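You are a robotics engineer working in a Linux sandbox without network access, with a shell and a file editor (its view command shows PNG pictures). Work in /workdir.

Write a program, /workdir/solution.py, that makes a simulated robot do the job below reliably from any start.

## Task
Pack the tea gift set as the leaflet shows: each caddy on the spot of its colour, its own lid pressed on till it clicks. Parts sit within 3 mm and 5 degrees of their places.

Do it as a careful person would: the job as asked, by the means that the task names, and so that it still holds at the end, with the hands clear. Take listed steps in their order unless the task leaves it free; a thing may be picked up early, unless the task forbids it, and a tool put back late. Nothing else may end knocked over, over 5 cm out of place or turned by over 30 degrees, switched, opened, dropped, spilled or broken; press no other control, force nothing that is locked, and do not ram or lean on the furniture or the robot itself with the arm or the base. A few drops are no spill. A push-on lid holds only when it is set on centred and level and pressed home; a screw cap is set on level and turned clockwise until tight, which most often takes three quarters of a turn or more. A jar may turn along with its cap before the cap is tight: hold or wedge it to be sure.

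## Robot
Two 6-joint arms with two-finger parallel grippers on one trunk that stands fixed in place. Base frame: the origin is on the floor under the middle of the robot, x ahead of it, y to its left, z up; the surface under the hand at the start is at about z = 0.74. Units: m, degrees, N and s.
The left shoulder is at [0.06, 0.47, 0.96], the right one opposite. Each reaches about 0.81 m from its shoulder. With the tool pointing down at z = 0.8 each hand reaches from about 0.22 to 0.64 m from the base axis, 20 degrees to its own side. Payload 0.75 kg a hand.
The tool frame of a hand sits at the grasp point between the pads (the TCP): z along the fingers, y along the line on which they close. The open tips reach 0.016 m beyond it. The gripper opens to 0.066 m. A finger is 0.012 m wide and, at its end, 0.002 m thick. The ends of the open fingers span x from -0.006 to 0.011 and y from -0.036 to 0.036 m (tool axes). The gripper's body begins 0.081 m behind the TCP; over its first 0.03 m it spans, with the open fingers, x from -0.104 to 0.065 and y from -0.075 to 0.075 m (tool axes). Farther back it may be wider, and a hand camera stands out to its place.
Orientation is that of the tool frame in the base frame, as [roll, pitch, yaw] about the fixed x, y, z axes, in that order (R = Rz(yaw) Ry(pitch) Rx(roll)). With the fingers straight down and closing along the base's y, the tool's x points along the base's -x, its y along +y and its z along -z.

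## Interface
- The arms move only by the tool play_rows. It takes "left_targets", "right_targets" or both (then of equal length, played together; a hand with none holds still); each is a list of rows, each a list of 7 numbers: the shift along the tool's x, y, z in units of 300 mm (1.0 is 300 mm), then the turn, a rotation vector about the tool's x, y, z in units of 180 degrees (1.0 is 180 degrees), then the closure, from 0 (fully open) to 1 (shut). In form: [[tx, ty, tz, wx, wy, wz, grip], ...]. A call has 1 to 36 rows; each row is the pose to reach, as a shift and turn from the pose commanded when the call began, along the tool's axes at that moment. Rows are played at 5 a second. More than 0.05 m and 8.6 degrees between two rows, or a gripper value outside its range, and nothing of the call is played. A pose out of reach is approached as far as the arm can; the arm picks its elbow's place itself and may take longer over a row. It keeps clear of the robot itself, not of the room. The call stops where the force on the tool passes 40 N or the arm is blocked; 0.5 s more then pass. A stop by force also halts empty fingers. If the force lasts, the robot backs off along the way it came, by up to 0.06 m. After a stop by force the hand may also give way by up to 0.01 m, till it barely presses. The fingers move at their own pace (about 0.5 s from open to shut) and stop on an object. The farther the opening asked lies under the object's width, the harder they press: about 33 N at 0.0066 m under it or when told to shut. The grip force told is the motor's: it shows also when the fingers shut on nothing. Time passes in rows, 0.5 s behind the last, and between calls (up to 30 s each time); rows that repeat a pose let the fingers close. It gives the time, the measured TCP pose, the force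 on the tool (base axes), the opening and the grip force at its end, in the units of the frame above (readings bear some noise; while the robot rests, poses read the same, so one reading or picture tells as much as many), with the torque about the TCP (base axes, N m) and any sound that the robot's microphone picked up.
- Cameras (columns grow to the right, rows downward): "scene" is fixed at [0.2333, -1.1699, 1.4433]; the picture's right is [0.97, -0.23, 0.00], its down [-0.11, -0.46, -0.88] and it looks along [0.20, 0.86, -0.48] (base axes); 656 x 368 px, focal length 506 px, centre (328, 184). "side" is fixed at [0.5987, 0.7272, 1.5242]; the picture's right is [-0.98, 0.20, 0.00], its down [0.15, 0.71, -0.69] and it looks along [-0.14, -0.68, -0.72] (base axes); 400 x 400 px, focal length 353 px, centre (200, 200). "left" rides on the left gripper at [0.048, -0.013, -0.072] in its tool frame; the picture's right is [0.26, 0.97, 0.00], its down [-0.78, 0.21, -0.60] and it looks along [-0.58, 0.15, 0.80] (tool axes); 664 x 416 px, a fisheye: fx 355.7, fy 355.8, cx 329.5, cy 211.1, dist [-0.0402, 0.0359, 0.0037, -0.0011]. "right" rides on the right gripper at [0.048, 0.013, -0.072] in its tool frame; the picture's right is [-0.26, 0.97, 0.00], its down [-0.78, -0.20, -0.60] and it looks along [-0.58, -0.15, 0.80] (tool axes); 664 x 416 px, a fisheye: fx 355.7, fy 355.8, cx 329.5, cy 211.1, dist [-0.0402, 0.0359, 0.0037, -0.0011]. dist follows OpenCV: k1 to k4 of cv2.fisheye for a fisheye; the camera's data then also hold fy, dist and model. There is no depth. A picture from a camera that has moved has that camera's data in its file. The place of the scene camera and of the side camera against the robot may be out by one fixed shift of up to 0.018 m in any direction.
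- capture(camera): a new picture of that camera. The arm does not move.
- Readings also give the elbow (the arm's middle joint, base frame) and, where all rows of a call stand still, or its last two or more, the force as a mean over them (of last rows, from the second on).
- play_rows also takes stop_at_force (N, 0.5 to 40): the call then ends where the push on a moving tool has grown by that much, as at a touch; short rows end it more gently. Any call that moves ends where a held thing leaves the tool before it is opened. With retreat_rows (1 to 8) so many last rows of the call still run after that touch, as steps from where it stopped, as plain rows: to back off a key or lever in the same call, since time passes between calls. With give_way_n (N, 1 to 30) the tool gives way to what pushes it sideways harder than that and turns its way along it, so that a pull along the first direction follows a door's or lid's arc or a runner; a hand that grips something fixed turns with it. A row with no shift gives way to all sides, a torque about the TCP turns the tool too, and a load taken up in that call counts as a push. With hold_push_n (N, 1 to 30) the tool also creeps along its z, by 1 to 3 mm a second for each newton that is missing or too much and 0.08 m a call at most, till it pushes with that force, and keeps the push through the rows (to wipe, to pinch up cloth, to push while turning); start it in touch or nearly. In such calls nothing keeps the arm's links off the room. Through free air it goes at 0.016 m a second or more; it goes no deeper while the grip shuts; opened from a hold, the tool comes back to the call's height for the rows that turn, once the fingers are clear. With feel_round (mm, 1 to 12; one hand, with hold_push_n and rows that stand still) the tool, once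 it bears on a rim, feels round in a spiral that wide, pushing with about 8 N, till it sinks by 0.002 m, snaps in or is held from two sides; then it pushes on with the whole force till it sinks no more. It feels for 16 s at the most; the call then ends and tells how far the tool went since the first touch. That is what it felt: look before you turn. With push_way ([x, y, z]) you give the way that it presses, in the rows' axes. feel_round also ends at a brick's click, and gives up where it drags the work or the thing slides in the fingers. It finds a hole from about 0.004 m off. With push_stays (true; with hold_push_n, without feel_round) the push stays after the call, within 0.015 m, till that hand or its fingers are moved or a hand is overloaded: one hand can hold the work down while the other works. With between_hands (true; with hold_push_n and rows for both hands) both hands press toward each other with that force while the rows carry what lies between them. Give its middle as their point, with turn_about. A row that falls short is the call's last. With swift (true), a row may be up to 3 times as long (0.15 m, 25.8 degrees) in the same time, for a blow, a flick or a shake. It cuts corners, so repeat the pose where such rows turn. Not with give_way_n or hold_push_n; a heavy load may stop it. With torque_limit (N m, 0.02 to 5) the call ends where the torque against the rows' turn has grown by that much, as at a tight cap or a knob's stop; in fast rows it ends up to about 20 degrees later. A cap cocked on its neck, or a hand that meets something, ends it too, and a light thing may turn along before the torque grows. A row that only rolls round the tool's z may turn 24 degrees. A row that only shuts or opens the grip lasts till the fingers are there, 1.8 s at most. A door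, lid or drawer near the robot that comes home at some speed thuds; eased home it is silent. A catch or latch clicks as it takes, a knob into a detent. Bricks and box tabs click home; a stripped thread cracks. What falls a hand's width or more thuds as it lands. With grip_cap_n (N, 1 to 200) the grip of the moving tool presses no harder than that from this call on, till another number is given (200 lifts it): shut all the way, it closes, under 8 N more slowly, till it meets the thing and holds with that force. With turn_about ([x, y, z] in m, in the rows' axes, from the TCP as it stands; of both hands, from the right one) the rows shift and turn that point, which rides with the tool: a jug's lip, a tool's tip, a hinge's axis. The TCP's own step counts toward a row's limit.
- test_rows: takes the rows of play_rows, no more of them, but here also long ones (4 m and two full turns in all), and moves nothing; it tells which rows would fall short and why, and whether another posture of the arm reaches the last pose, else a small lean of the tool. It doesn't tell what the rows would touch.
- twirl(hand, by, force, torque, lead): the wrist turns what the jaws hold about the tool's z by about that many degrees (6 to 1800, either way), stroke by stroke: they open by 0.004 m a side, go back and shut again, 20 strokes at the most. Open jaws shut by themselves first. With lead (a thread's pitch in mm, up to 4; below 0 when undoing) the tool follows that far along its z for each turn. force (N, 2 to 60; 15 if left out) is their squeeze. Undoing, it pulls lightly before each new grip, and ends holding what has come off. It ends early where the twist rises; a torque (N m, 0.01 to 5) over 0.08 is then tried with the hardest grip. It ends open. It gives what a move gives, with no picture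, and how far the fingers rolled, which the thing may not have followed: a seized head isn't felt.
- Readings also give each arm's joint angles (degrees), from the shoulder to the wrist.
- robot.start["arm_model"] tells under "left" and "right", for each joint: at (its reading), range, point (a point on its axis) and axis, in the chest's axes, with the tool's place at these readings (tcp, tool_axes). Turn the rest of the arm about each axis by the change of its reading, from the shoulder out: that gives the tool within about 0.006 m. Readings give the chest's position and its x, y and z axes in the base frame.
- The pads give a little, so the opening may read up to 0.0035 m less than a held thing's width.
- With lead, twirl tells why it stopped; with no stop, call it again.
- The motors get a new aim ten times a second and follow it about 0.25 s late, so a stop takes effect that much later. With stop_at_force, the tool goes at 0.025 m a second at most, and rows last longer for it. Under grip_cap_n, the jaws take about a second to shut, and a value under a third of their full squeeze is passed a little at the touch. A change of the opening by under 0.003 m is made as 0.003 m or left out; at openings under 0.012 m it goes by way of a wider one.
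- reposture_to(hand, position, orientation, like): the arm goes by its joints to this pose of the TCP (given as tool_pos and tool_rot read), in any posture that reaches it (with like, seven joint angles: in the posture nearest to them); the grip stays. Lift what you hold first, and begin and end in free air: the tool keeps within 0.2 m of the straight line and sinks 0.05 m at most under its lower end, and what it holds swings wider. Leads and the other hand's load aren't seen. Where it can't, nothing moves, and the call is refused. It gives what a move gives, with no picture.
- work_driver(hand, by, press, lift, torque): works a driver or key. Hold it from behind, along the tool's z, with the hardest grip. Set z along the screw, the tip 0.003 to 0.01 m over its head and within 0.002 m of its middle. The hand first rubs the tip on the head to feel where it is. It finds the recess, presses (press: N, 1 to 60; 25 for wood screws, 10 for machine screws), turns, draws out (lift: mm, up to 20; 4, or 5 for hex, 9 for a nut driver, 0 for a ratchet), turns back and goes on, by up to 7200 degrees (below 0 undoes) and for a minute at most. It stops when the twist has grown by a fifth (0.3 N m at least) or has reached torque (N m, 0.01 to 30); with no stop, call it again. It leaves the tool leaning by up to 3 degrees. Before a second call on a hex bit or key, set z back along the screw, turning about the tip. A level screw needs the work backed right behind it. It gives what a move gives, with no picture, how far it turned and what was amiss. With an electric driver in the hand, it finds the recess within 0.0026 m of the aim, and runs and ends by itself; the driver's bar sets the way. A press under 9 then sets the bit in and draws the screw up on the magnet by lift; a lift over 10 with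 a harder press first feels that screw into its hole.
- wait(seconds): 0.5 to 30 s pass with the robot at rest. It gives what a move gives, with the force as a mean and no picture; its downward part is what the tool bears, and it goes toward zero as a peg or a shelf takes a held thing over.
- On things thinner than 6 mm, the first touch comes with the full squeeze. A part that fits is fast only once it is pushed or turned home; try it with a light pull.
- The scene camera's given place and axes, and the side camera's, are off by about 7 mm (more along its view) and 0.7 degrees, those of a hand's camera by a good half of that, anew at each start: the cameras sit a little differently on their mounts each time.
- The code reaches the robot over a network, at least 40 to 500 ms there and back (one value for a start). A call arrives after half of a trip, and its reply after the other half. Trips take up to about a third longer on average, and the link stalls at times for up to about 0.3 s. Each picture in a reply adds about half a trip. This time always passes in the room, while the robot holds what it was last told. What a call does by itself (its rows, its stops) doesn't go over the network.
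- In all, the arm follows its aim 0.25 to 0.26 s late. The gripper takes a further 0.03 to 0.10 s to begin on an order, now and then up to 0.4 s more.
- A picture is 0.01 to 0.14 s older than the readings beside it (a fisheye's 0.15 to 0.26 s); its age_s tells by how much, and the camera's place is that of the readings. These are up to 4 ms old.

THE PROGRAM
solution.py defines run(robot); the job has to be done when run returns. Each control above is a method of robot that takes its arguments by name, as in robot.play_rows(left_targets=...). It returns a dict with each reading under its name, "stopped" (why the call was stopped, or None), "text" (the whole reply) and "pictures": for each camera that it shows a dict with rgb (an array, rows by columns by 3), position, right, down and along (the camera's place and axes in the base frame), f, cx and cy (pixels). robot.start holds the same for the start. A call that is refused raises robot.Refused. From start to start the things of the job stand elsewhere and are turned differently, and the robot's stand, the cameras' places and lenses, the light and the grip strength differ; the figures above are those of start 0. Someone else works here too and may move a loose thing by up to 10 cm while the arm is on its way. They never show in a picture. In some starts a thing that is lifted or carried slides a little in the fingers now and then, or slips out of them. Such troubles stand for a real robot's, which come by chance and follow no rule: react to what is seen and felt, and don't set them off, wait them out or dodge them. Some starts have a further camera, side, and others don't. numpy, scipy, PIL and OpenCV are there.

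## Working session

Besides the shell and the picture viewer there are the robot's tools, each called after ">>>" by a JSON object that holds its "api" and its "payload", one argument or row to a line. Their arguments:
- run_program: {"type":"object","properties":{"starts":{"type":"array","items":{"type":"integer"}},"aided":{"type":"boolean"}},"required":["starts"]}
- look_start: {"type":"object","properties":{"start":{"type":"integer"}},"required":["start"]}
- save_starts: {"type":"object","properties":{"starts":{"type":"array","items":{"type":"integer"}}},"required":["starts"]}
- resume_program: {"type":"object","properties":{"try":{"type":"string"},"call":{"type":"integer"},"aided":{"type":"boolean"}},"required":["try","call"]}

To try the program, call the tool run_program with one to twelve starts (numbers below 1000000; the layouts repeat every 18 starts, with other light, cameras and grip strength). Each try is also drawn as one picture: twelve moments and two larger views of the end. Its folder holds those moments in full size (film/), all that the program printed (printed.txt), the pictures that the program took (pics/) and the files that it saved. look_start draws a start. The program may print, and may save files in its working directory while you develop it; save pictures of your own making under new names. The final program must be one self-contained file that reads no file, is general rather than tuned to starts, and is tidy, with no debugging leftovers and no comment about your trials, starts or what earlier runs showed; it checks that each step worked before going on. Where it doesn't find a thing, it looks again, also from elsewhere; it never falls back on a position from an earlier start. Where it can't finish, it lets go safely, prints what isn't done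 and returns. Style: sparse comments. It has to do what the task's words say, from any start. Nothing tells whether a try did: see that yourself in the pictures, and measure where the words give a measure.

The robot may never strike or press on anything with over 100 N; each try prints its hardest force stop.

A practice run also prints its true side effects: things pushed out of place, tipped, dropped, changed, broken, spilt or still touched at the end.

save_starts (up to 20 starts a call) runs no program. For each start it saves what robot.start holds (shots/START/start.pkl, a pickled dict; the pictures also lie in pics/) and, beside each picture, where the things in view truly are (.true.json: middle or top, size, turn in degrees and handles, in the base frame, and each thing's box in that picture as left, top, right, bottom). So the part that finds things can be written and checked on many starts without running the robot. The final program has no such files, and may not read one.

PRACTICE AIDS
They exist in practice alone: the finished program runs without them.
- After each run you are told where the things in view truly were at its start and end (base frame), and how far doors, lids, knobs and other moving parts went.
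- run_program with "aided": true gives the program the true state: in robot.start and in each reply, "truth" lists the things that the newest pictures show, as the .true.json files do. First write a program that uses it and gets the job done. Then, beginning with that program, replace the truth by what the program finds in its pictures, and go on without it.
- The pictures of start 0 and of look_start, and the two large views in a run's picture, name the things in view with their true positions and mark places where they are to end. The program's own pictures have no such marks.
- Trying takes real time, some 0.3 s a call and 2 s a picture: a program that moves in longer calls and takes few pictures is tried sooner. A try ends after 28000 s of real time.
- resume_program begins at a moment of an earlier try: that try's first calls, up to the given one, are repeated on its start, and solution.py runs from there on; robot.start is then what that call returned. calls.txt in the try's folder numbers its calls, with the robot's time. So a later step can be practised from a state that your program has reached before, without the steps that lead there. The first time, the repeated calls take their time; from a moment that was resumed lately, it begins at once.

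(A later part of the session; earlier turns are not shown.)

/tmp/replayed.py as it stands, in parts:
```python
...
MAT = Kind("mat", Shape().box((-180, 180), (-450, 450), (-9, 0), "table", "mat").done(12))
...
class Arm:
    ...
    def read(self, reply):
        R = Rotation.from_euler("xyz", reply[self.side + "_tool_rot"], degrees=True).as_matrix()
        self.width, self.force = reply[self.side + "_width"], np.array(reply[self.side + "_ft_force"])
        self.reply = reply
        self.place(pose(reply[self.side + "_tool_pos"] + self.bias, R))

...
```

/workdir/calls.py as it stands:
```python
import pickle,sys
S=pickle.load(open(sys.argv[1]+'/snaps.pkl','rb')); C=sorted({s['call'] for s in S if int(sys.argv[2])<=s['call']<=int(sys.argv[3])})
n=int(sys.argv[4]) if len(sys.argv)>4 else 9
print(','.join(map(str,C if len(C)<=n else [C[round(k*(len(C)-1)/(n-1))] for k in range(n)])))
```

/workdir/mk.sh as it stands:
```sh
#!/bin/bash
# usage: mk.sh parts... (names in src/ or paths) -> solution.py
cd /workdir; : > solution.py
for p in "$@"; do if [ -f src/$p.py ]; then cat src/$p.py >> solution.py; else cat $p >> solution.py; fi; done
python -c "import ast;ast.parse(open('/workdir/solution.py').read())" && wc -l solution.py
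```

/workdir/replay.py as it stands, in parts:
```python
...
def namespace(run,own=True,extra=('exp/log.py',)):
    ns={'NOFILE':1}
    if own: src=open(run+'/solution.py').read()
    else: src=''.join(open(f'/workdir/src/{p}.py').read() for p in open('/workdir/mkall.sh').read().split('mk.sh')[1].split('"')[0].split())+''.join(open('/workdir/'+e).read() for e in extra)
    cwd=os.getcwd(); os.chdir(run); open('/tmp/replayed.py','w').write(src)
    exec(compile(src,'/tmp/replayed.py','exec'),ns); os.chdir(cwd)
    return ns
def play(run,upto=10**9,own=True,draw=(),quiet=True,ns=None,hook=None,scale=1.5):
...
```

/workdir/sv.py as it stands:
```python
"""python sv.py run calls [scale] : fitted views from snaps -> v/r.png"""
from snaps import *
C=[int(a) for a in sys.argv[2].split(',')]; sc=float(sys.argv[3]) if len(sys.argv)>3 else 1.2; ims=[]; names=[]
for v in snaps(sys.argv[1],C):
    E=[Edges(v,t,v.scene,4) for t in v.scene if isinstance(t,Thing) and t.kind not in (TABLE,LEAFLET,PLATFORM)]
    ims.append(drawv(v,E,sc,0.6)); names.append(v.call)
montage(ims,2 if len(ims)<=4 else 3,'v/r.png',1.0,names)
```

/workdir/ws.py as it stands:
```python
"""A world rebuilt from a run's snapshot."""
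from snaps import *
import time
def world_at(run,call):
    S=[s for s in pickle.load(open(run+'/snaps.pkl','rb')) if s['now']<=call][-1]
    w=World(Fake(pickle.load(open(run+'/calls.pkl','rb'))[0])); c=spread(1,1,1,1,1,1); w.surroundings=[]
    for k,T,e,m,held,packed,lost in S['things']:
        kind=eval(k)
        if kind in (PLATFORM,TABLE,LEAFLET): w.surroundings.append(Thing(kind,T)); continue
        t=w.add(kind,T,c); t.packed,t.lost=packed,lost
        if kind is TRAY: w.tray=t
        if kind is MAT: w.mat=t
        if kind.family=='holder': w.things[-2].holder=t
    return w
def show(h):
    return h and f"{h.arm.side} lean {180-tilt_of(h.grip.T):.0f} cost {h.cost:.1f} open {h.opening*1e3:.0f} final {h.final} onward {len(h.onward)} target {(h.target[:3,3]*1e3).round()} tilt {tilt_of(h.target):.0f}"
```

```bash
cd /workdir && cat exp/log.py; cat see.sh; cat t51.py; head -c 9000 runs/026_start972/dev.txt | cut -c1-260
```

```text
# ---- dev only
import pickle, os, re, time, traceback
np.set_printoptions(precision=1, suppress=True, linewidth=200)
START = int((re.findall(r'start(\d+)', os.getcwd()) or [0])[-1])
import sys
def tag(name):
    f=sys._getframe(2); N=[]
    while f: N.append(f.f_code.co_name); f=f.f_back
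    return (name,*[n for n in N[::-1] if n in ('survey','search','pick','place','recover','inspect','watch','travel','settle','jaws','check_hold','carry','line_up','press','rest','release','withdraw','park','sync','sits','vantage','audit')])
class Rec:
    def __init__(s, r): s.r, s.start, s.log, s.truth, s.t = r, r.start, [], {}, 0
    def __getattr__(s, n):
        def call(**k):
            try: rep = getattr(s.r, n)(**k)
            except s.r.Refused as e:
                say('REFUSED', n, e); raise
            s.log.append((n, k, {**rep, 'tag': tag(n), 'pictures': {c: {a: b for a, b in p.items() if a != 'rgb'} for c, p in (rep.get('pictures') or {}).items()}}))
            s.t = rep.get('time', s.t)
            if rep.get('truth'): s.truth = rep['truth']
            if rep.get('stopped'): say('STOP', n, rep['stopped'])
            extra = [l for l in rep['text'].split('\n') if not re.match(r'\s*(time|stops so far|left[_ ]|right[_ ]|chest|picture|truth|(left|right) joints allow|$)', l)]
            if extra and n != 'capture': say('TEXT', ' | '.join(extra)[:160])
            return rep
        return call if n != 'Refused' else s.r.Refused
OUT = open('dev.txt', 'w') if 'NOFILE' not in globals() else None
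def say(*a):
    line = f'[{POS.i if "POS" in globals() else len(REC.log)} {REC.t:.0f}s] ' + ' '.join(map(str, a))
    if OUT: OUT.write(line + '\n'); OUT.flush()
    else: print(line)
def mmdeg(g): return np.r_[g[:3] / MM, g[3:] / DEG].round(1)
def wrap(cls, name, after=None, before=None):
    f = getattr(cls, name)
    def g(self, *a, **k):
        b = before(self, *a, **k) if before else None
        try: r = f(self, *a, **k)
        except Trouble as e:
            pass
            raise
        if after: after(self, b, r, *a, **k)
        return r
    setattr(cls, name, g)
def truth_gap(w, th):
    C = [t for t in REC.truth or [] if all(x in t['name'] for x in th.kind.name.split()) and ('lid' in t['name']) == (th.kind.family == 'lid')]
    if not C: return ''
    o = w.tray.T[:3, 3] + 0; true = np.array([.54 + .05 * round((o[0] - .54) / .05), -.02 + .05 * round((o[1] + .02) / .05), MAT_Z])
    c = apply(inv(w.tray.T), th.centre) + true; t = min(C, key=lambda t: norm(t['centre'] - c))
    return f"est-true {((c - t['centre']) / MM).round(1)} tilt {tilt_of(th.world):.1f}/{t['tilt']}"
def held_state(w, b, r, arm):
    th = arm.held; say(' hold', f'{th.matched}/{th.expected}', 'moved', mmdeg(gap(th.T, b)), f'w {arm.width * 1e3:.1f}', truth_gap(w, th))
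def released(w, b, r, arm, target, *a):
    say(' released', f'{b.matched}/{b.expected}', 'off', mmdeg(gap(b.T, aligned(b.kind, target.world, b.T))), truth_gap(w, b))
wrap(Handler, 'pick', before=lambda w, th, hop: say('PICK', th.kind.name, hop.arm.side, f'lean {180 - tilt_of(hop.grip.T):.0f} x {hop.grip.T[0, 3] * 1e3:.0f} cost {hop.cost:.1f}', 'HANDOVER' * bool(hop.onward), f'open {hop.opening * 1e3:.0f} tilt {tilt_of(th.T):.0f}', 'final' if hop.final else f'relay {(hop.target[:3, 3] * 1e3).round()}', 'at', (th.centre * 1e3).round(), 'q', (hop.arm.joints(hop.hand) / DEG).round()))
wrap(Handler, 'watch', before=lambda w, arm, th: th.T, after=lambda w, b, r, arm, th: say(' watch', f'{th.matched}/{th.expected}', 'moved', mmdeg(gap(th.T, b)), truth_gap(w, th)))
wrap(Handler, 'check_hold', before=lambda w, arm: arm.held.T, after=held_state)
wrap(Handler, 'release', before=lambda w, arm, *a: arm.held, after=released)
wrap(Handler, 'grasp', before=lambda w, arm, th, wd: sys._getframe(2).f_code.co_name == 'release' and say('ADJUST', th.kind.name, f'{th.matched}/{th.expected}', mmdeg(gap(th.T, aligned(th.kind, sys._getframe(2).f_locals['target'].world, th.T)))[:3], truth_gap(w, th)))
wrap(Packer, 'read_tray', after=lambda w, b, r: say('MAT', mmdeg(gap(w.mat.T, w.tray.T @ pose([-.055, 0, 0]))), w.colours, 'worst', sorted([(truth_gap(w, t), t.kind.name) for t in w.things if t.kind in w.wanted and truth_gap(w, t)], key=lambda e: -max(abs(float(x)) for x in re.findall(r'-?[\d.]+', e[0].split('[')[1].split(']')[0])))[:3]))
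wrap(Packer, 'finish', before=lambda w: say('FINISH', 'MB', __import__('resource').getrusage(0).ru_maxrss // 1024, 'unfilled', [p.kind.name for p in w.unfilled()], 'failures', sum(p.failures for s in w.steps for p in s), 'lag', [((a.lag - LAG) / DEG).round(1).tolist() for a in w.arms], 'tray moved', w.tray and mmdeg(gap(w.tray.T, w.mat.T @ pose([.055, 0, 0])))))
wrap(Packer, 'sits', after=lambda w, b, r, th, goal: say('SITS' if r else 'NOT SEATED', th.kind.name, np.array(misplacement(th, goal)) * [1e3, 1e3, 1], f'{th.matched}/{th.expected}', truth_gap(w, th)))
_must = must
def must(c, o):
    if not c: say('TROUBLE', o)
    _must(c, o)
wrap(Scout, 'discover', before=lambda w, *a, **k: (set(t for t in w.things if not t.lost), time.process_time()), after=lambda w, b, r, *a, **k: say('FOUND', [(t.kind.name[:8], *(t.centre[:2] * 1e3).round().astype(int).tolist(), round(tilt_of(t.T))) for t in w.things if t not in b[0] and not t.lost and t.kind in w.wanted], 'missing', [k.name for k in w.missing()], f'{time.process_time() - b[1]:.0f}s'))
wrap(Arm, 'settle', before=lambda a, *x, **k: len(REC.log), after=lambda a, b, r, T, *x, **k: say('  settle', len(REC.log) - b, np.array(a.miss(T)) / MM, mmdeg(gap(a.hand.T, T))[3:]))
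wrap(Scout, 'vantage', after=lambda w, b, r, arm, th: say(' vantage', arm.side, th.kind.name, r, (arm.hand.T[:3, 3] * 1e3).round()))
wrap(Packer, 'audit', after=lambda w, b, r: say('AUDIT', [(p.kind.name[:7], round(misplacement(p.thing, p)[0] * 1e3, 1), f'{p.thing.matched}/{p.thing.expected}') for s in w.steps for p in s if p.thing in w.things]))
wrap(Arm, 'press', after=lambda a, b, r, T, F, p: say('  press', F, mmdeg(gap(a.hand.T, T)), 'F', a.reply.get(a.side + '_mean force'), 'q', (a.q / DEG).round()))
wrap(Arm, 'rest', before=lambda a: a.hand.T, after=lambda a, b, r: say('  rest', mmdeg(gap(a.hand.T, b))))
wrap(Arm, 'jaws', before=lambda a, o: a.hand.T, after=lambda a, b, r, o: say('  jaws', f'{o * 1e3:.0f} -> {a.width * 1e3:.1f}', a.reply[a.side + '_finger_force'], mmdeg(gap(a.hand.T, b))))
_run = run
def run(robot):
    global REC
    REC = Rec(robot)
    try: _run(REC)
    except Exception:
        say('CRASH', ' / '.join(l.strip() for l in traceback.format_exc().split('\n') if 'File' in l or l[:1] not in ' ')[-700:]); print('CRASH')
    finally:
        if OUT: pickle.dump((robot.start, REC.log), open('calls.pkl', 'wb')); pickle.dump(SNAPS, open('snaps.pkl', 'wb'))
SNAPS = []
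def kind_key(th):
    return next((k for k, v in globals().items() if v is th.kind), None) or next(f'{n}[{k!r}]' if n != 'HOLDERS' else f'HOLDERS[{"LONG" if k is LONG else "SHORT"}]' for n in ('CADDIES', 'CLOSED', 'LIDS', 'HOLDERS') for k, v in globals()[n].items() if v is th.kind)
def snap(w, b, r, view):
    if not hasattr(view, 'call'): return
    held = [a.held for a in w.arms]
    SNAPS.append(dict(call=view.call, now=POS.i if 'POS' in globals() else len(REC.log), side=view.arm.side, gain=view.gain, camera=view.frame.T, hand=view.frame.parent.T, fingers=[f.T for f in view.fingers],
                      other=[f.world for f in w.other(view.arm).body()], things=[(kind_key(t), t.world, t.expected, t.matched, t in held, bool(t.packed), t.lost) for t in w.surroundings + w.things]))
wrap(World, 'learn', after=snap)
wrap(World, 'view', after=lambda w, b, r, *a: setattr(r, 'call', POS.i if 'POS' in globals() else len(REC.log)))
#!/bin/bash
# see.sh run from to [count] [scale]
export OMP_NUM_THREADS=1; cd /workdir; python sv.py runs/$1 $(python calls.py runs/$1 $2 $3 ${4:-6}) ${5:-0.8}
"""replay the survey with the current source"""
from replay import *
run=sys.argv[1]
L=open(run+'/dev.txt').read().split('\n')
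first=next(int(l[1:].split()[0]) for l in L if ' MAT ' in l)
print(run)
ns=namespace(run,False); out=[]
say0=ns['say']
def say(*a):
    if a[0] in('FOUND','CRASH','TROUBLE'): print('  NEW',*a)
ns['say']=say
play(run,first,False,quiet=False,ns=ns)
[48 112s] FOUND [('cover', 493, -407, 0), ('long div', 490, -217, 0), ('short di', 413, -17, 0), ('short di', 645, -413, 0), ('short di', 373, -18, 0), ('green ca', 518, 431, 0), ('blue cad', 527, 284, 0), ('orange c', 620, 449, 19), ('black ca', 424, 381, 0),
[48 112s]  truth []
[48 112s] MAT [-0.5 -0.2 -0.  -0.   0.   0. ] ['green', 'blue', 'orange', 'black'] worst [('est-true [ 229.3 -395.2   -0.2] tilt 0.0/0', 'short divider'), ('est-true [0.  1.3 0.5] tilt 19.3/19', 'orange caddy'), ('est-true [-0.3 -0.5 -1. ] tilt 0.1/0', 'cover'
[48 112s] PICK long divider right lean 28 x -35 cost 1.0  open 19 tilt 0 final at [ 490. -217.  765.] q [ 39.  30. 110. -45.  28.  76.]
[49 148s]  vantage right long divider True [ 452. -321.  876.]
[50 148s]  watch 165/166 moved [-0.1 -0.   0.  -0.  -0.   0. ] est-true [-0.2 -0.2 -0.3] tilt 0.1/0
[52 156s]  watch 116/132 moved [-0.  -0.1  0.   0.1  0.  -0.1] est-true [-0.3 -0.3 -0.3] tilt 0.0/0
[54 158s]  watch 125/134 moved [-0.   0.   0.   0.1  0.   0. ] est-true [-0.3 -0.2 -0.3] tilt 0.1/0
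[55 160s]   settle 1 [ 0.9 -0.4] [ 0.2  0.  -0. ]
[56 161s]   jaws -5 -> 1.8 32.8 [ 0.3 -0.2  0.  -0.  -0.  -0. ]
[57 162s]  hold 125/134 moved [0. 0. 0. 0. 0. 0.] w 1.8 est-true [-0.7 -0.2 -0.8] tilt 0.3/1
[59 175s]  vantage left long divider True [430.  72. 919.]
[60 175s]  hold 94/97 moved [-0.1  0.   0.1 -0.  -0.1 -0. ] w 1.8 est-true [-0.6  0.2  0.4] tilt 0.1/1
[67 185s]   settle 7 [ 0.3 -0.1] [ 0.  -0.2  0.1]
[68 185s]  hold 133/136 moved [-0.4  0.1 -0.6 -0.1 -0.1 -0. ] w 1.8 est-true [-0.2 -0.   0.4] tilt 0.2/1
[70 188s]  hold 121/130 moved [-0.3  0.   0.  -0.1 -0.2  0. ] w 1.8 est-true [-0.7  0.6  0.3] tilt 0.3/1
[71 192s]   press 3 [-1.9  0.1  0.1 -0.4 -0.3  0.5] F [-1.72, -0.13, 9.44] q [ 33.  63.  42.  25.  65. -69.]
[72 192s]  hold 132/134 moved [-0.7 -0.1 -0.4  0.  -0.9  0. ] w 1.8 est-true [-0.5  0.8  0.4] tilt 0.6/0
[73 194s]   rest [ 0.1  0.1  0.  -0.1 -0.  -0.1]
[74 195s]   jaws 20 -> 19.8 0.0 [-0.3 -0.2 -0.5 -0.1 -0.  -0. ]
[77 197s]  released 147/157 off [-0.4 -0.4 -0.1  0.   0.2  0. ] est-true [ 0.7  0.6 -0.2] tilt 0.2/0
[77 197s] SITS long divider [0.5 0.  0.1] 147/157 est-true [ 0.7  0.6 -0.2] tilt 0.1/0
[77 197s] PICK short divider right lean 28 x -28 cost 0.8  open 19 tilt 0 final at [413. -17. 765.] q [ 42.  42.  85.  34.  41. -74.]
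[79 212s]  vantage right short divider True [316. -55. 868.]
[80 212s]  watch 23/25 moved [ 0.  0. -0.  0. -0.  0.] est-true [ 0.6  0.8 -0. ] tilt 0.0/0
[82 219s]  watch 89/94 moved [-0.2 -0.   0.  -0.   0.1 -0. ] est-true [ 0.4  0.8 -0. ] tilt 0.1/0
[84 221s]  watch 80/83 moved [ 0.1  0.   0.  -0.  -0.   0. ] est-true [ 0.6  0.9 -0. ] tilt 0.1/0
[86 225s]   settle 2 [ 0.6 -0.3] [-0.   0.1  0. ]
[87 226s]   jaws -5 -> 1.8 33.1 [-0.1  0.3  0.3  0.1  0.  -0. ]
[88 228s]  hold 80/83 moved [0. 0. 0. 0. 0. 0.] w 1.8 est-true [ 0.4  0.1 -0.7] tilt 0.5/0
[90 241s]  vantage left short divider True [576. 115. 882.]
[91 241s]  hold 93/95 moved [ 0.1  0.   0.7 -0.  -0.1 -0. ] w 1.8 est-true [ 0.9  0.4 -0.4] tilt 0.2/0
[92 243s]   settle 1 [ 0.8 -0.3] [-0.   0.   0.1]
[93 243s]  hold 93/95 moved [ 0.1  0.  -0.3 -0.   0.  -0. ] w 1.8 est-true [ 0.6  0.9 -0.2] tilt 0.1/0
[95 246s]  hold 73/76 moved [-0.1  0.  -0.1 -0.   0.   0. ] w 1.8 est-true [1.3 0.3 0.1] tilt 0.2/0
[96 249s]   press 3 [-0.3 -1.5 -0.1  0.1  0.3 -0.1] F [1.94, 1.17, 5.72] q [ 51.  61.  45. -25.  61.  59.]
[97 249s]  hold 39/40 moved [ 0.3  0.   0.3 -0.   0.2  0. ] w 1.8 est-true [ 1.1  0.7 -0.7] tilt 0.5/0
[98 251s]   rest [-0.1  0.2 -0.3  0.1  0.1  0. ]
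[99 253s]   jaws 20 -> 19.8 0.0 [ 0.1  0.2  0.4  0.  -0.1  0. ]
[102 255s]  released 51/52 off [-1.1 -0.8 -0.6  0.1  0.4  0. ] est-true [ 1.   1.2 -0.7] tilt 0.4/0
[102 255s] SITS short divider [ 1.3 -0.1  0.2] 51/52 est-true [ 0.8  1.3 -0.4] tilt 0.1/0
[102 255s] PICK short divider left lean 20 x -26 cost 0.5  open 19 tilt 0 final at [373. -18. 765.] q [-52.  43.  81. -20.  41.  52.]
[104 273s]  vantage left short divider True [285. -14. 870.]
[105 273s]  watch 94/94 moved [ 0.2  0.1  0.  -0.   0.   0. ] est-true [ 1.4  1.1 -0.2] tilt 0.0/0
[107 280s]  watch 103/104 moved [-0.3  0.   0.   0.   0.1 -0.1] est-true [ 1.1  1.1 -0.2] tilt 0.1/0
[109 283s]  watch 111/113 moved [ 0.   0.   0.   0.   0.1 -0.1] est-true [ 1.2  1.1 -0.2] tilt 0.2/0
[110 285s]   settle 1 [0.7 0.1] [-0.1  0.   0. ]
[111 286s]   jaws -5 -> 1.8 33.0 [ 0.5 -0.8  0.1 -0.  -0.3  0. ]
[112 288s]  hold 111/113 moved [0. 0. 0. 0. 0. 0.] w 1.8 est-true [ 1.3  2.3 -0.3] tilt 0.4/0
[114 301s]  vantage right short divider True [ 543. -126.  901.]
[115 301s]  hold 89/91 moved [-1.3 -0.   0.5  0.  -0.3  0. ] w 1.8 est-true [ 0.9  2.2 -0.8] tilt 0.3/0
[116 303s]   settle 1 [ 0.3 -0.5] [-0.2 -0.1 -0. ]
[117 303s]  hold 62/62 moved [ 0.3 -0.  -0.2  0.   0.1  0. ] w 1.8 est-true [ 1.9  1.1 -0.5] tilt 0.2/0
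[119 306s]  hold 76/81 moved [-0.2 -0.   0.1  0.  -0.1  0. ] w 1.8 est-true [1.9 1.4 0.2] tilt 0.3/0
[120 310s]   press 3 [ 0.1  0.8 -0.4 -0.1  0.2  0.2] F [2.94, -2.06, 5.83] q [-48.  57.  51.  15.  59. -53.]
[121 310s]  hold 59/62 moved [-0.1 -0.  -0.2  0.  -0.1 -0. ] w 1.8 est-true [ 1.   1.8 -0.5] tilt 0.1/0
[122 312s]   rest [ 1.3 -0.9  4.5 -0.1 -0.2 -0. ]
[123 314s]   jaws 20 -> 19.8 0.2 [ 0.9 -0.6  1.5 -0.  -0.1  0.1]
[126 316s]  released 40/42 off [ 0.4 -0.5 -0.1  0.2  0.1 -0.1] est-true [ 1.4  1.4 -0.2] tilt 0.3/0
[126 316s] SITS short divider [0.7 0.  0.1] 40/42 est-true [ 1.4  1.4 -0.2] tilt 0.1/0
[126 316s] MAKE ROOM short divider
[126 316s] TROUBLE there is no way to pack the short divider
[128 326s]  vantage left tray True [496.  28. 883.]
[131 339s]  vantage right tray True [472. -49. 912.]
[132 339s] AUDIT [('long di', 0.5, '125/137'), ('short d', 1.1, '59/64'), ('short d', 0.6, '49/53')]
[138 352s] FOUND [('short di', 477, -398, 132)] missing [] 3s
[138 352s]  truth []
[138 352s] MAKE ROOM short divider
[138 352s] TROUBLE there is no way to pack the short divider
[140 367s]  vantage left tray True [506.  18. 867.]
[143 380s]  vantage right tray True [527. -72. 873.]
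[144 380s] AUDIT [('long di', 0.5, '112/121'), ('short d', 1.1, '81/92'), ('short d', 0.6, '52/54')]
[148 391s] FOUND [('short di', 456, -439, 109)] missing [] 3s
[148 391s]  truth []
[148 391s] MAKE ROOM short divider
[148 391s] TROUBLE there is no way to pack the short divider
[150 412s]  vantage left tray True [507.  23. 867.]
[153 425s]  vantage right tray True [501. -70. 900.]
[154 425s] AUDIT [('long di', 0.5, '146/154'), ('short d', 1.1, '76/86'), ('short d', 0.6, '48/53')]
[160 436s] FOUND [] missing ['short divider'] 2s
[160 436s]  truth []
[177 473s] FOUND [('short di', 333, -18, 0)] missing [] 13s
[177 473s]  truth []
[177 473s] PICK short divider right lean 10 x -24 cost 0.6  open 19 tilt 0 final at [333. -18. 765.] q [ 54.  39.  86.   8.  50. -43.]
[179 496s]  vantage right short divider True [265. -56. 870.]
[180 496s]  watch 93/142 moved [-0.2  0.3 -0.  -0.  -0.   0.1] est-true [ 1.   1.5 -0.2] tilt 0.0/0
[182 504s] TROUBLE something has moved
[184 518s]  vantage left tray True [511.  19. 868.]
[187 531s]  vantage right tray True [482. -14. 867.]
[188 531s] AUDIT [('long di', 0.5, '162/167'), ('short d', 1.1, '54/57'), ('short d', 0.6, '22/24')]
[194 543s] FOUND [('short di', 333, -19, 0)] missing [] 5s
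[194 543s]  truth []
[194 543s] PICK short divider right lean 20 x 26 cost 0.7  open 19 tilt 0 final at [333. -19. 765.] q [ 55.  42.  82.  17.  43. -48.]
[195 554s]  vantage right short divider True [261. -30. 869.]
[196 554s]  watch 102/142 moved [-0.1  0.4 -0.   0.   0.   0. ] est-true [ 1.   1.4 -0.1] tilt 0.0/0
[198 562s] TROUBLE something has moved
[200 576s]  vantage left tray True [509.  16. 869.]
[203 589s]  vantage right tray True [511. -52. 867.]
[204 589s] AUDIT [('long di', 0.4, '151/162'), ('short d', 1.0, '78/86'), ('short d', 0.9, '50/53')]
[208 597s] FOUND [('short di', 333, -18, 0)] missing [] 4s
[208 597s]  truth []
[208 597s] PICK short divider right lean 20 x -38 cost 0.7  open 19 tilt 0 final at [333. -18. 765.] q [ 51.  34.  98.  22.  37. -58.]
[209 608s]  vantage right short divider True [248. -38. 869.]
[210 608s]  watch 94/140 moved [ 0.2  0.3  0.  -0.   0.  -0.1] est-true [ 1.1  1.7 -0.1] tilt 0.0/0
[212 616s] TROUBLE something has moved
[214 630s]  vantage left tray True [506.  24. 867.]
[217 644s]  vantage right tray True [484. -23. 869.]
[218 644s] AUDIT [('long di', 0.4, '169/182'), ('short d', 1.0, '58/67'), ('short d', 0.7, '28/31')]
[222 652s] FOUND [('short di', 333, -18, 0)] missing [] 4s
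[222 652s]  truth []
[222 652s] PICK short divider right lean 10 x -24 cost 0.5  open 19 tilt 0 final at [333. -18. 765.] q [ 54.  39.  86.   8.  49. -43.]
[223 662s]  vantage right short divider True [248. -35. 866.]
[224 662s]  watch 99/143 moved [-0.1  0.2 -0.  -0.  -0.
```

```bash
cd /workdir && export OMP_NUM_THREADS=1; cat replay.py | head -90; cat t56.py; ls runs/026_start972 runs/026_start972/pics | head -40
```

```text
"""Replays a run's calls offline. own=True uses the run's own solution.py, else the current src."""
import pickle,glob,os,sys,re,numpy as np,cv2
from dev import drawv
from mont import montage
class End(BaseException): pass
def tag(name):
    f=sys._getframe(2); N=[]
    while f: N.append(f.f_code.co_name); f=f.f_back
    N=[n for n in N[::-1] if n in ('survey','search','pick','place','recover','inspect','watch','travel','settle','jaws','check_hold','carry','line_up','press','rest','release','withdraw','park','sync','sits','vantage','audit')]
    return (name,*N)
class Replay:
    class Refused(Exception): pass
    def __init__(s,run,upto=10**9):
        s.start,s.log=pickle.load(open(run+'/calls.pkl','rb')); s.i=0; s.upto=upto; s.own=True; s.seen=[]; s.tags=[l[2].get('tag') for l in s.log]
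        s.files={}; fs=sorted(f for f in glob.glob(run+'/pics/*.png') if not os.path.basename(f).startswith('000')); fs.sort(key=lambda f:int(os.path.basename(f).split('_')[0])); k=0
        for i,(n,kw,rep) in enumerate(s.log):
            for c in rep['pictures']: s.files[i,c]=fs[k]; k+=1
    def reply(s,i):
        n,kw,rep=s.log[i]
        return {**rep,'pictures':{c:{**p,'rgb':cv2.imread(s.files[i,c])[:,:,::-1].copy()} for c,p in rep['pictures'].items()}}
    def __getattr__(s,name):
        def call(**k):
            t=tag(name)
            if s.own: s.seen.append(t)
            elif s.i<len(s.log) and s.tags[s.i]!=t:
                same=[j for j in range(s.i-1,max(s.i-8,0),-1) if s.tags[j]==t]
                ahead=[j for j in range(s.i,min(s.i+14,len(s.log))) if s.tags[j]==t]
                if same and all(x[0]==t[0] or x[1:3]==t[1:3] for x in s.tags[same[0]:s.i]) and len({x[1:3] for x in s.tags[same[0]:s.i]})==1:
                    return s.reply(max(j for j in range(s.i) if s.log[j][0]==name))
                if not ahead: print('DIVERGED at',s.i+1,t,s.tags[s.i]); raise End
                s.i=ahead[0]
            if s.i>=min(len(s.log),s.upto): raise End
            if s.log[s.i][0]!=name: print('DIVERGED at',s.i+1,name,s.log[s.i][0]); raise End
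            s.i+=1; return s.reply(s.i-1)
        return call
def namespace(run,own=True,extra=('exp/log.py',)):
    ns={'NOFILE':1}
    if own: src=open(run+'/solution.py').read()
    else: src=''.join(open(f'/workdir/src/{p}.py').read() for p in open('/workdir/mkall.sh').read().split('mk.sh')[1].split('"')[0].split())+''.join(open('/workdir/'+e).read() for e in extra)
    cwd=os.getcwd(); os.chdir(run); open('/tmp/replayed.py','w').write(src)
    exec(compile(src,'/tmp/replayed.py','exec'),ns); os.chdir(cwd)
    return ns
def play(run,upto=10**9,own=True,draw=(),quiet=True,ns=None,hook=None,scale=1.5):
    ns=ns or namespace(run,own); R=Replay(run,upto); shots={}; box={}
    if not own:
        R.own=False
        if R.tags[0] is None:
            if not os.path.exists(run+'/tags.pkl'):
                n0=namespace(run); n0['say']=lambda *a:None; n0['print']=lambda *a:None; R0=Replay(run)
                try: n0['run'](R0)
                except End: pass
                pickle.dump(R0.seen,open(run+'/tags.pkl','wb'))
            R.tags=pickle.load(open(run+'/tags.pkl','rb')); R.log=R.log[:len(R.tags)]
    ns['POS']=R
    if quiet: ns['say']=lambda *a:None
    W=ns['World']; learn=W.learn; init=W.__init__
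    def init2(self,*a): box['w']=self; init(self,*a)
    def learn2(self,view,*a,**k):
        r=learn(self,view,*a,**k); box['view']=view
        if R.i in draw: shots[R.i]=drawv(view,getattr(view,'edges',[]),scale)
        if hook: hook(R.i,self,view)
        return r
    W.learn=learn2; W.__init__=init2
    try: ns['run'](R)
    except End: pass
    W.learn=learn; W.__init__=init
    return ns,box.get('w'),box.get('view'),shots
if __name__=='__main__':
    run=sys.argv[1]; draw=[int(a) for a in sys.argv[2].split(',')]; own='cur' not in sys.argv
    ns,w,v,shots=play(run,max(draw),own,draw,quiet='say' not in sys.argv,scale=1.5 if len(draw)<=4 else 1)
    montage(list(shots.values()),2 if len(shots)<=4 else 3,'v/r.png',1.0,list(shots))
"""python t56.py run from to kind : search the views of a stretch of calls for a kind"""
from ws import *
run,a,b=sys.argv[1],int(sys.argv[2]),int(sys.argv[3]); kind=eval(sys.argv[4])
w=world_at(run,b); views=list(snaps(run,set(range(a,b+1))))
th=[t for t in w.things if t.kind is kind and t.lost][0]; last=th.centre[:2]
t0=time.time()
for v in views: v.weigh([t for t in w.standing() if v.shows(t)])
_s=settle_in
def logged(world,kind,views,T):
    share,T2=_s(world,kind,views,T)
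    if '-v' in sys.argv: print('   try',(apply(T,kind.shape.middle)*1e3).round(),round(tilt_of(T)),round(heading(T[:,0])),f'{agreement(views,kind.shape,T[None])[0]:.2f} ->',(apply(T2,kind.shape.middle)*1e3).round(),round(tilt_of(T2)),round(heading(T2[:,0])),f'share {share:.2f} agr {agreement(views,kind.shape,T2[None])[0]:.2f}')
    return share,T2
NS['settle_in']=logged
F=sightings(w,kind,views,1,last-.17,last+.17,True)
tr=[t for v in views for t in v.truth or [] if all(x in t['name'] for x in kind.name.split()) and ('lid' in t['name'])==(kind.family=='lid')]
print(run,len(views),f'{time.time()-t0:.0f}s',[((apply(T,kind.shape.middle)*1e3).round(),round(tilt_of(T)),round(heading(T[:,0]))) for T in F],'truth',{(tuple(t['centre']),t['tilt'],t['yaw']) for t in tr if norm(t['centre'][:2]-last)<.2})
if F:
    th.T=F[0]; th.lost=False
    goal={LONG:w.tray.T@pose([0,0,.008],rot_z(90)),SHORT:w.tray.T@pose([0,-.066,.008])}.get(kind,w.tray.T@pose([.033,.033,.0555]))
    for spare in (SPARE,6*MM):
        t0=time.time(); r=Routes(w,th,goal,0,spare); h=r.best(); print('  ',len(r.here),len(r.there),show(h),f'{time.time()-t0:.0f}s')
        if h: break
runs/026_start972:
calls.pkl
calls.txt
dev.txt
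film
film.png
pics
printed.txt
snaps.pkl
solution.py

runs/026_start972/pics:
000_left.json
000_left.png
000_right.json
000_right.png
000_scene.json
000_scene.png
000_side.json
000_side.png
006_left.json
006_left.png
009_left.json
009_left.png
012_left.json
012_left.png
014_left.json
014_left.png
017_left.json
017_left.png
020_left.json
020_left.png
023_left.json
023_left.png
025_left.json
025_left.png
028_left.json
028_left.png
030_left.json
030_left.png
```

```bash
cd /workdir && export OMP_NUM_THREADS=1; ./see.sh 026_start972 24 48 12 0.6
```

```text
(no output)
```

View /workdir/v/r.png

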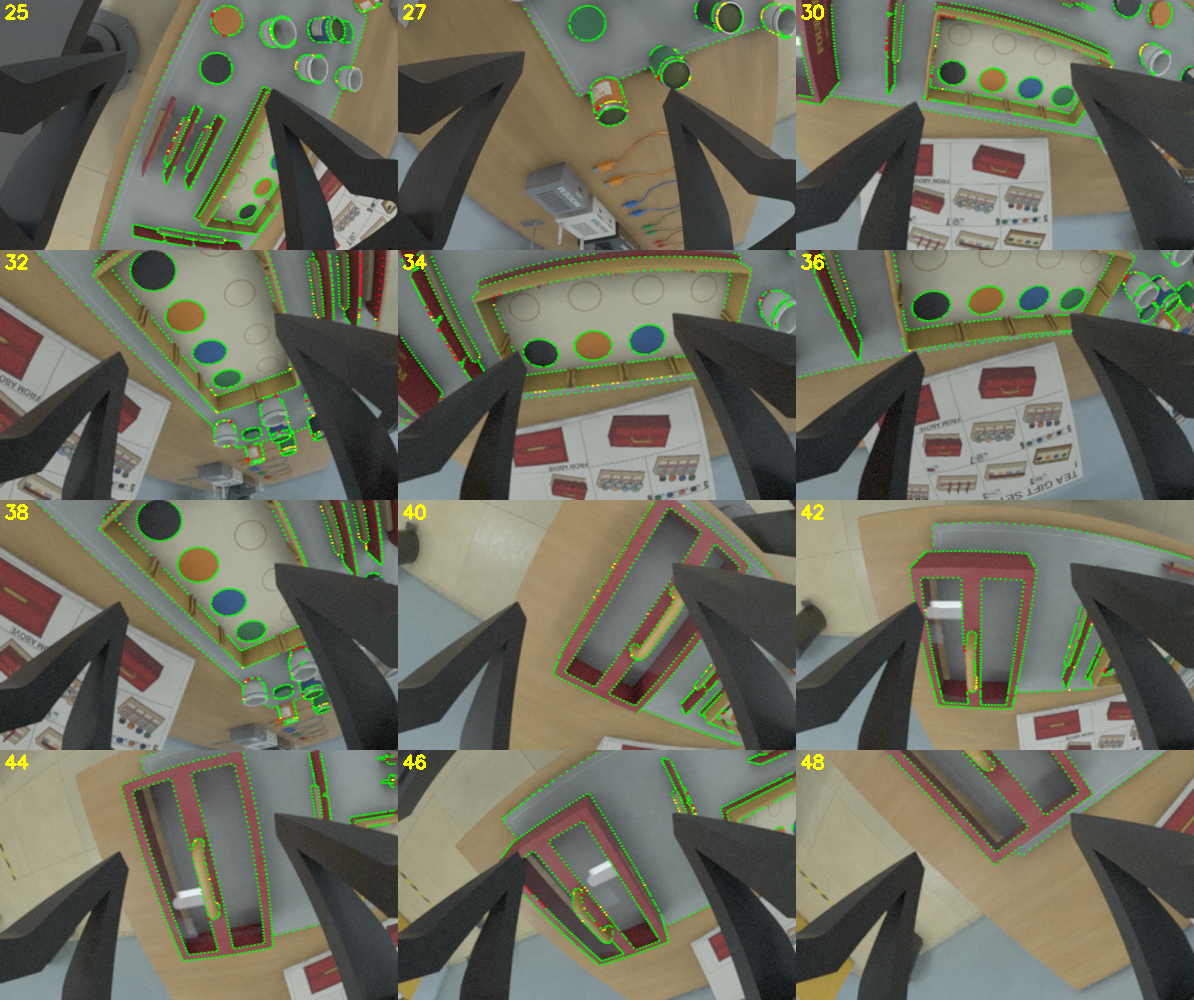

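View /workdir/runs/026_start972/pics/000_scene.png

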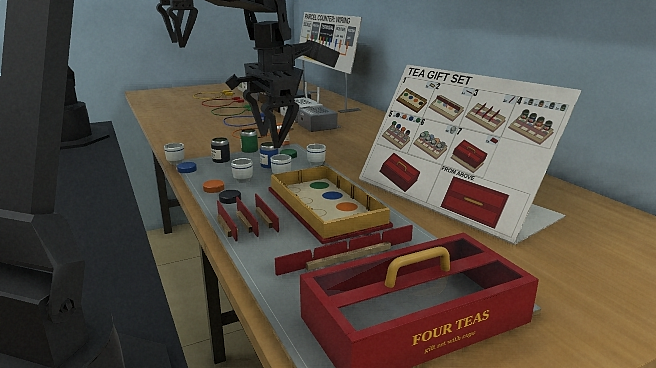

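```bash
cd /workdir && export OMP_NUM_THREADS=1; cat ws.py snaps.py | head -80; cat > t57.py <<'E'
"""replay the survey with the current source, listing the accepted finds with share and agreement"""
from replay import *
import time
for run in sys.argv[1:]:
    if run.startswith('-'): continue
    L=open(run+'/dev.txt').read().split('\n')
    first=next(int(l[1:].split()[0]) for l in L if ' MAT ' in l)
    print(run)
    ns=namespace(run,False)
    def say(*a):
        if a[0] in('CRASH','TROUBLE'): print('  NEW',*a)
        if a[0]=='FOUND': print('  ',*a[2:])
    ns['say']=say
    _s=ns['settle_in']; tried=[]
    def logged(world,kind,views,T,_s=_s):
        share,T2=_s(world,kind,views,T)
        tried.append((kind,T2,share,ns['agreement'](views,kind.shape,T2[None])[0]))
        return share,T2
    ns['settle_in']=logged
    _g=ns['sightings']
    def sight(world,kind,*a,_g=_g):
        tried.clear(); F=_g(world,kind,*a)
        if kind is not ns['TRAY']:
            print('  ',kind.name,' '.join(f"{'*' if any(T is f for f in F) else ''}({c[0]:.0f},{c[1]:.0f} {s:.2f} {g:.2f})" for k,T,s,g in tried for c in [ns['apply'](T,kind.shape.middle)*1e3] if '-v' in sys.argv or kind in ns['HOLDERS'] or any(T is f for f in F)))
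        return F
    ns['sightings']=sight
    play(run,first,False,quiet=False,ns=ns)
E
python t57.py runs/026_start972 runs/026_start954 runs/023_start211
```

```text
"""A world rebuilt from a run's snapshot."""
from snaps import *
import time
def world_at(run,call):
    S=[s for s in pickle.load(open(run+'/snaps.pkl','rb')) if s['now']<=call][-1]
    w=World(Fake(pickle.load(open(run+'/calls.pkl','rb'))[0])); c=spread(1,1,1,1,1,1); w.surroundings=[]
    for k,T,e,m,held,packed,lost in S['things']:
        kind=eval(k)
        if kind in (PLATFORM,TABLE,LEAFLET): w.surroundings.append(Thing(kind,T)); continue
        t=w.add(kind,T,c); t.packed,t.lost=packed,lost
        if kind is TRAY: w.tray=t
        if kind is MAT: w.mat=t
        if kind.family=='holder': w.things[-2].holder=t
    return w
def show(h):
    return h and f"{h.arm.side} lean {180-tilt_of(h.grip.T):.0f} cost {h.cost:.1f} open {h.opening*1e3:.0f} final {h.final} onward {len(h.onward)} target {(h.target[:3,3]*1e3).round()} tilt {tilt_of(h.target):.0f}"
"""Rebuilds fitted views from a run's snaps.pkl with the current src."""
from replay import *
from dev import *
NS=load(*BASE,'h_plan','i_skills','k_hands'); globals().update(NS)
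class A: pass
def snaps(run,calls=None,skip=1):
    R=Replay(run); S={}
    for s in pickle.load(open(run+'/snaps.pkl','rb')): S[s['call']]=s
    for c in sorted(S)[::skip]:
        s=S[c]
        if calls is not None and c not in calls or c==0: continue
        hand=Frame(s['hand']); v=View(R.reply(c-1)['pictures'][s['side']],Frame(s['camera'],hand),[Frame(T,hand,FINGERS[g]) for T,g in zip(s['fingers'],(-1,1))],s['gain'])
        things=[]
        for k,T,e,m,held,packed,lost in s['things']:
            t=Thing(eval(k),T); t.expected,t.matched,t.held,t.packed,t.lost=e,m,held,packed,lost
            if not lost: things.append(t)
        other=[Frame(T,None,sh) for T,sh in zip(s['other'],(FINGERS[-1],FINGERS[1],PALM,FOREARM))]
        v.things=things; v.scene=[b for b in things+other if v.shows(b)]; v.call=c; v.truth=R.log[c-1][2].get('truth'); v.tag=R.log[c-1][2]['tag']
        yield v
runs/026_start972
   cover *(493,-407 0.97 0.25)
   long divider (490,-217 0.63 0.31) *(490,-217 0.63 0.31) (490,-217 0.63 0.31) (584,-216 0.34 0.17)
   short divider (373,-18 0.53 0.20) *(413,-17 0.65 0.19) (334,-19 0.50 0.18) (335,-42 0.35 0.15) *(645,-413 0.73 0.08) (413,-17 0.65 0.19) (373,-18 0.54 0.20) *(373,-18 0.54 0.20)
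   green caddy *(518,431 0.89 0.52)
   blue caddy *(527,284 0.79 0.40)
   orange caddy *(620,449 0.80 0.53)
   black caddy *(424,381 0.87 0.41)
   green lid *(598,333 0.94 0.46)
   blue lid *(326,344 0.91 0.52)
   orange lid *(357,189 0.82 0.52)
   black lid *(374,113 0.94 0.40)
   cup *(433,211 0.91 0.08) *(527,199 0.89 0.06) *(310,416 0.83 0.06) *(641,242 0.80 0.04)
   missing [] 31s
runs/026_start954
   cover *(493,-407 0.94 0.24)
   long divider (490,-217 0.57 0.29) (490,-217 0.57 0.29) *(490,-217 0.57 0.29) (556,-216 0.36 0.19)
   short divider *(374,-17 0.62 0.22) (334,-18 0.53 0.20) *(414,-17 0.60 0.20) (414,-17 0.60 0.20) (414,-17 0.59 0.20) (334,-18 0.51 0.20) (374,-17 0.61 0.22) *(334,-18 0.53 0.20)
   green caddy *(518,431 0.88 0.55)
   blue caddy *(527,285 0.81 0.37)
   orange caddy *(620,449 0.87 0.55)
   black caddy *(424,382 0.89 0.41)
   green lid *(599,334 0.91 0.45)
   blue lid *(326,345 0.90 0.52)
   orange lid *(357,189 0.87 0.47)
   black lid *(375,113 0.94 0.29)
   cup *(527,199 0.90 0.08) *(433,211 0.90 0.08) *(310,417 0.90 0.07) *(641,242 0.86 0.05)
   missing [] 31s
DIVERGED at 47 ('play_rows', 'pick', 'vantage') ('play_rows', 'pick', 'travel')
runs/023_start211
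   cover *(463,-428 0.96 0.24)
   long divider *(482,-221 0.65 0.32) (482,-221 0.65 0.32) (482,-221 0.65 0.32) (548,-221 0.42 0.19)
   short divider *(407,-21 0.56 0.21) *(367,-20 0.64 0.23) *(327,-21 0.46 0.20) (407,-21 0.56 0.21) (407,-21 0.56 0.21) (327,-20 0.44 0.20) (327,-21 0.44 0.20) (367,-20 0.64 0.23)
   green caddy *(558,265 0.90 0.60)
   blue caddy *(321,377 0.86 0.44)
   orange caddy *(410,428 0.84 0.47)
   black caddy *(333,275 0.84 0.43)
   green lid *(639,181 0.93 0.44)
   blue lid *(528,409 0.90 0.49)
   orange lid *(618,449 0.87 0.46)
   black lid *(416,315 0.93 0.35)
   cup *(486,190 0.92 0.08) *(343,199 0.92 0.07) *(407,117 0.90 0.08) *(655,286 0.89 0.05)
   missing [] 30s
```

```bash
cd /workdir && export OMP_NUM_THREADS=1; grep -h -B1 -A0 "FOUND" runs/025_*/dev.txt | cut -c1-100 | grep -v '^--' | head -0; for d in runs/025_*; do echo $d; grep -E "FOUND|TROUBLE" $d/dev.txt | tail -n +2 | cut -c1-110; done; python t56.py runs/026_start972 133 138 SHORT -v | tail -22
```

```text
runs/025_start1008
[83 219s] TROUBLE the right arm was stopped on its way
[97 266s] FOUND [('short di', 466, -2, 37)] missing [] 10s
[146 388s] TROUBLE the left arm was stopped on its way
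[158 416s] FOUND [('short di', 387, -13, 8)] missing [] 8s
runs/025_start1010
[84 225s] TROUBLE the right arm was stopped on its way
[97 262s] FOUND [('short di', 528, -4, 0)] missing [] 10s
[131 354s] TROUBLE the left arm was stopped on its way
[143 384s] FOUND [('short di', 420, -20, 0)] missing [] 8s
runs/025_start1026
runs/025_start1028
runs/025_start1044
[49 145s] TROUBLE something has moved
[55 161s] FOUND [('cup', 483, 164, 0)] missing [] 1s
runs/025_start900
[56 156s] TROUBLE the right arm was stopped on its way
[63 169s] FOUND [('long div', 541, -117, 0)] missing [] 15s
runs/025_start902
[56 160s] TROUBLE the right arm was stopped on its way
[63 173s] FOUND [('long div', 545, -61, 0)] missing [] 14s
runs/025_start905
[56 151s] TROUBLE the right arm was stopped on its way
[63 164s] FOUND [('long div', 536, -84, 91)] missing [] 17s
[95 269s] TROUBLE the long divider doesn't go in
runs/025_start906
[56 154s] TROUBLE the right arm was stopped on its way
[63 170s] FOUND [('long div', 531, -217, 0)] missing [] 17s
   try [ 796. -483.  819.] 57 -21 0.00 -> [ 804. -488.  811.] 57 -26 share 0.17 agr 0.00
   try [ 796. -476.  823.] 52 -5 0.00 -> [ 805. -479.  816.] 52 -10 share 0.00 agr 0.00
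   try [ 804. -488.  811.] 123 -26 0.00 -> [ 804. -482.  807.] 123 -20 share 0.37 agr 0.00
   try [ 804. -482.  807.] 123 -20 0.00 -> [ 809. -477.  798.] 122 -16 share 0.42 agr 0.00
   try [ 796. -473.  813.] 58 -16 -0.03 -> [ 805. -483.  807.] 58 -23 share 0.00 agr 0.00
   try [ 796. -473.  813.] 122 -16 -0.04 -> [ 806. -474.  798.] 122 -12 share 0.41 agr 0.00
   try [ 821. -480.  782.] 58 -16 0.00 -> [ 813. -474.  790.] 58 -16 share 0.06 agr 0.00
   try [ 821. -480.  782.] 122 -16 0.00 -> [ 814. -477.  787.] 121 -10 share 0.10 agr -0.01
runs/026_start972 3 2s [(array([ 809., -477.,  798.]), 122, -16)] truth set()
   0 41 None 0s
   0 41 None 0s
```

```bash
cd /workdir && export OMP_NUM_THREADS=1; sed -i 's/^w=world_at(run,b)/w=world_at(run,b-1)/' t56.py; for a in "025_start1008 85 97 SHORT" "025_start1008 148 158 SHORT" "025_start1010 86 97 SHORT" "025_start1010 133 143 SHORT" "025_start900 57 63 LONG" "025_start902 57 63 LONG" "025_start905 57 63 LONG" "025_start906 57 63 LONG" "026_start972 133 138 SHORT" "026_start972 145 148 SHORT"; do python t56.py runs/$a -v 2>&1 | awk '/try/{print $0 " " $(NF-2)+$NF}' | awk '{print $NF, $0}' | sort -rn | head -2 | cut -c1-140; echo "^ $a"; done
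```

```text
1.13    try [473.  12. 811.] 37 66 0.11 -> [467.  -2. 799.] 37 66 share 0.95 agr 0.18 1.13
1.13    try [471.   0. 797.] 35 65 0.22 -> [467.  -2. 799.] 37 66 share 0.95 agr 0.18 1.13
^ 025_start1008 85 97 SHORT
0.8    try [389. -33. 765.] 172 95 0.08 -> [387. -13. 765.] 172 95 share 0.66 agr 0.14 0.8
0.79    try [389. -33. 765.] 172 95 0.08 -> [387. -13. 765.] 172 95 share 0.65 agr 0.14 0.79
^ 025_start1008 148 158 SHORT
1.14    try [546.   5. 805.] 0 -154 0.13 -> [528.  -3. 805.] 0 -154 share 0.96 agr 0.18 1.14
1.14    try [528.  -3. 805.] 0 -154 0.18 -> [528.  -3. 805.] 0 -154 share 0.96 agr 0.18 1.14
^ 025_start1010 86 97 SHORT
1.16    try [427. -38. 777.] 0 111 0.20 -> [420. -19. 777.] 0 111 share 0.90 agr 0.26 1.16
1.16    try [420. -19. 777.] 0 111 0.26 -> [420. -19. 777.] 0 111 share 0.90 agr 0.26 1.16
^ 025_start1010 133 143 SHORT
1.16    try [ 551. -110.  806.] 13 -149 0.24 -> [ 541. -117.  805.] 0 -150 share 0.93 agr 0.23 1.16
1.16    try [ 541. -117.  805.] 0 -150 0.23 -> [ 541. -117.  805.] 0 -150 share 0.93 agr 0.23 1.16
^ 025_start900 57 63 LONG
1.2    try [545. -61. 805.] 0 -123 0.26 -> [545. -61. 805.] 0 -123 share 0.94 agr 0.26 1.2
1.2    try [544. -67. 803.] 16 -127 0.30 -> [545. -61. 805.] 0 -123 share 0.94 agr 0.26 1.2
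^ 025_start902 57 63 LONG
1.35    try [550. -71. 790.] 91 43 0.45 -> [536. -84. 790.] 91 43 share 0.85 agr 0.50 1.35
1.35    try [541. -89. 775.] 101 41 0.46 -> [536. -84. 790.] 91 43 share 0.85 agr 0.50 1.35
^ 025_start905 57 63 LONG
1.27    try [ 544. -202.  805.] 0 46 0.22 -> [ 531. -217.  805.] 0 46 share 0.93 agr 0.34 1.27
1.27    try [ 535. -215.  805.] 20 46 0.25 -> [ 531. -217.  805.] 0 46 share 0.93 agr 0.34 1.27
^ 025_start906 57 63 LONG
0.38    try [ 800. -483.  805.] 120 -22 0.00 -> [ 802. -478.  799.] 119 -17 share 0.38 agr 0.00 0.38
0.32    try [ 801. -489.  808.] 120 -28 0.00 -> [ 800. -483.  805.] 120 -22 share 0.32 agr 0.00 0.32
^ 026_start972 133 138 SHORT
0.31    try [ 414. -409.  834.] 73 -153 -0.00 -> [ 420. -403.  837.] 72 -154 share 0.31 agr 0.00 0.31
0.28    try [ 436. -396.  858.] 104 -152 -0.07 -> [ 424. -404.  850.] 107 -153 share 0.28 agr -0.00 0.28
^ 026_start972 145 148 SHORT
```

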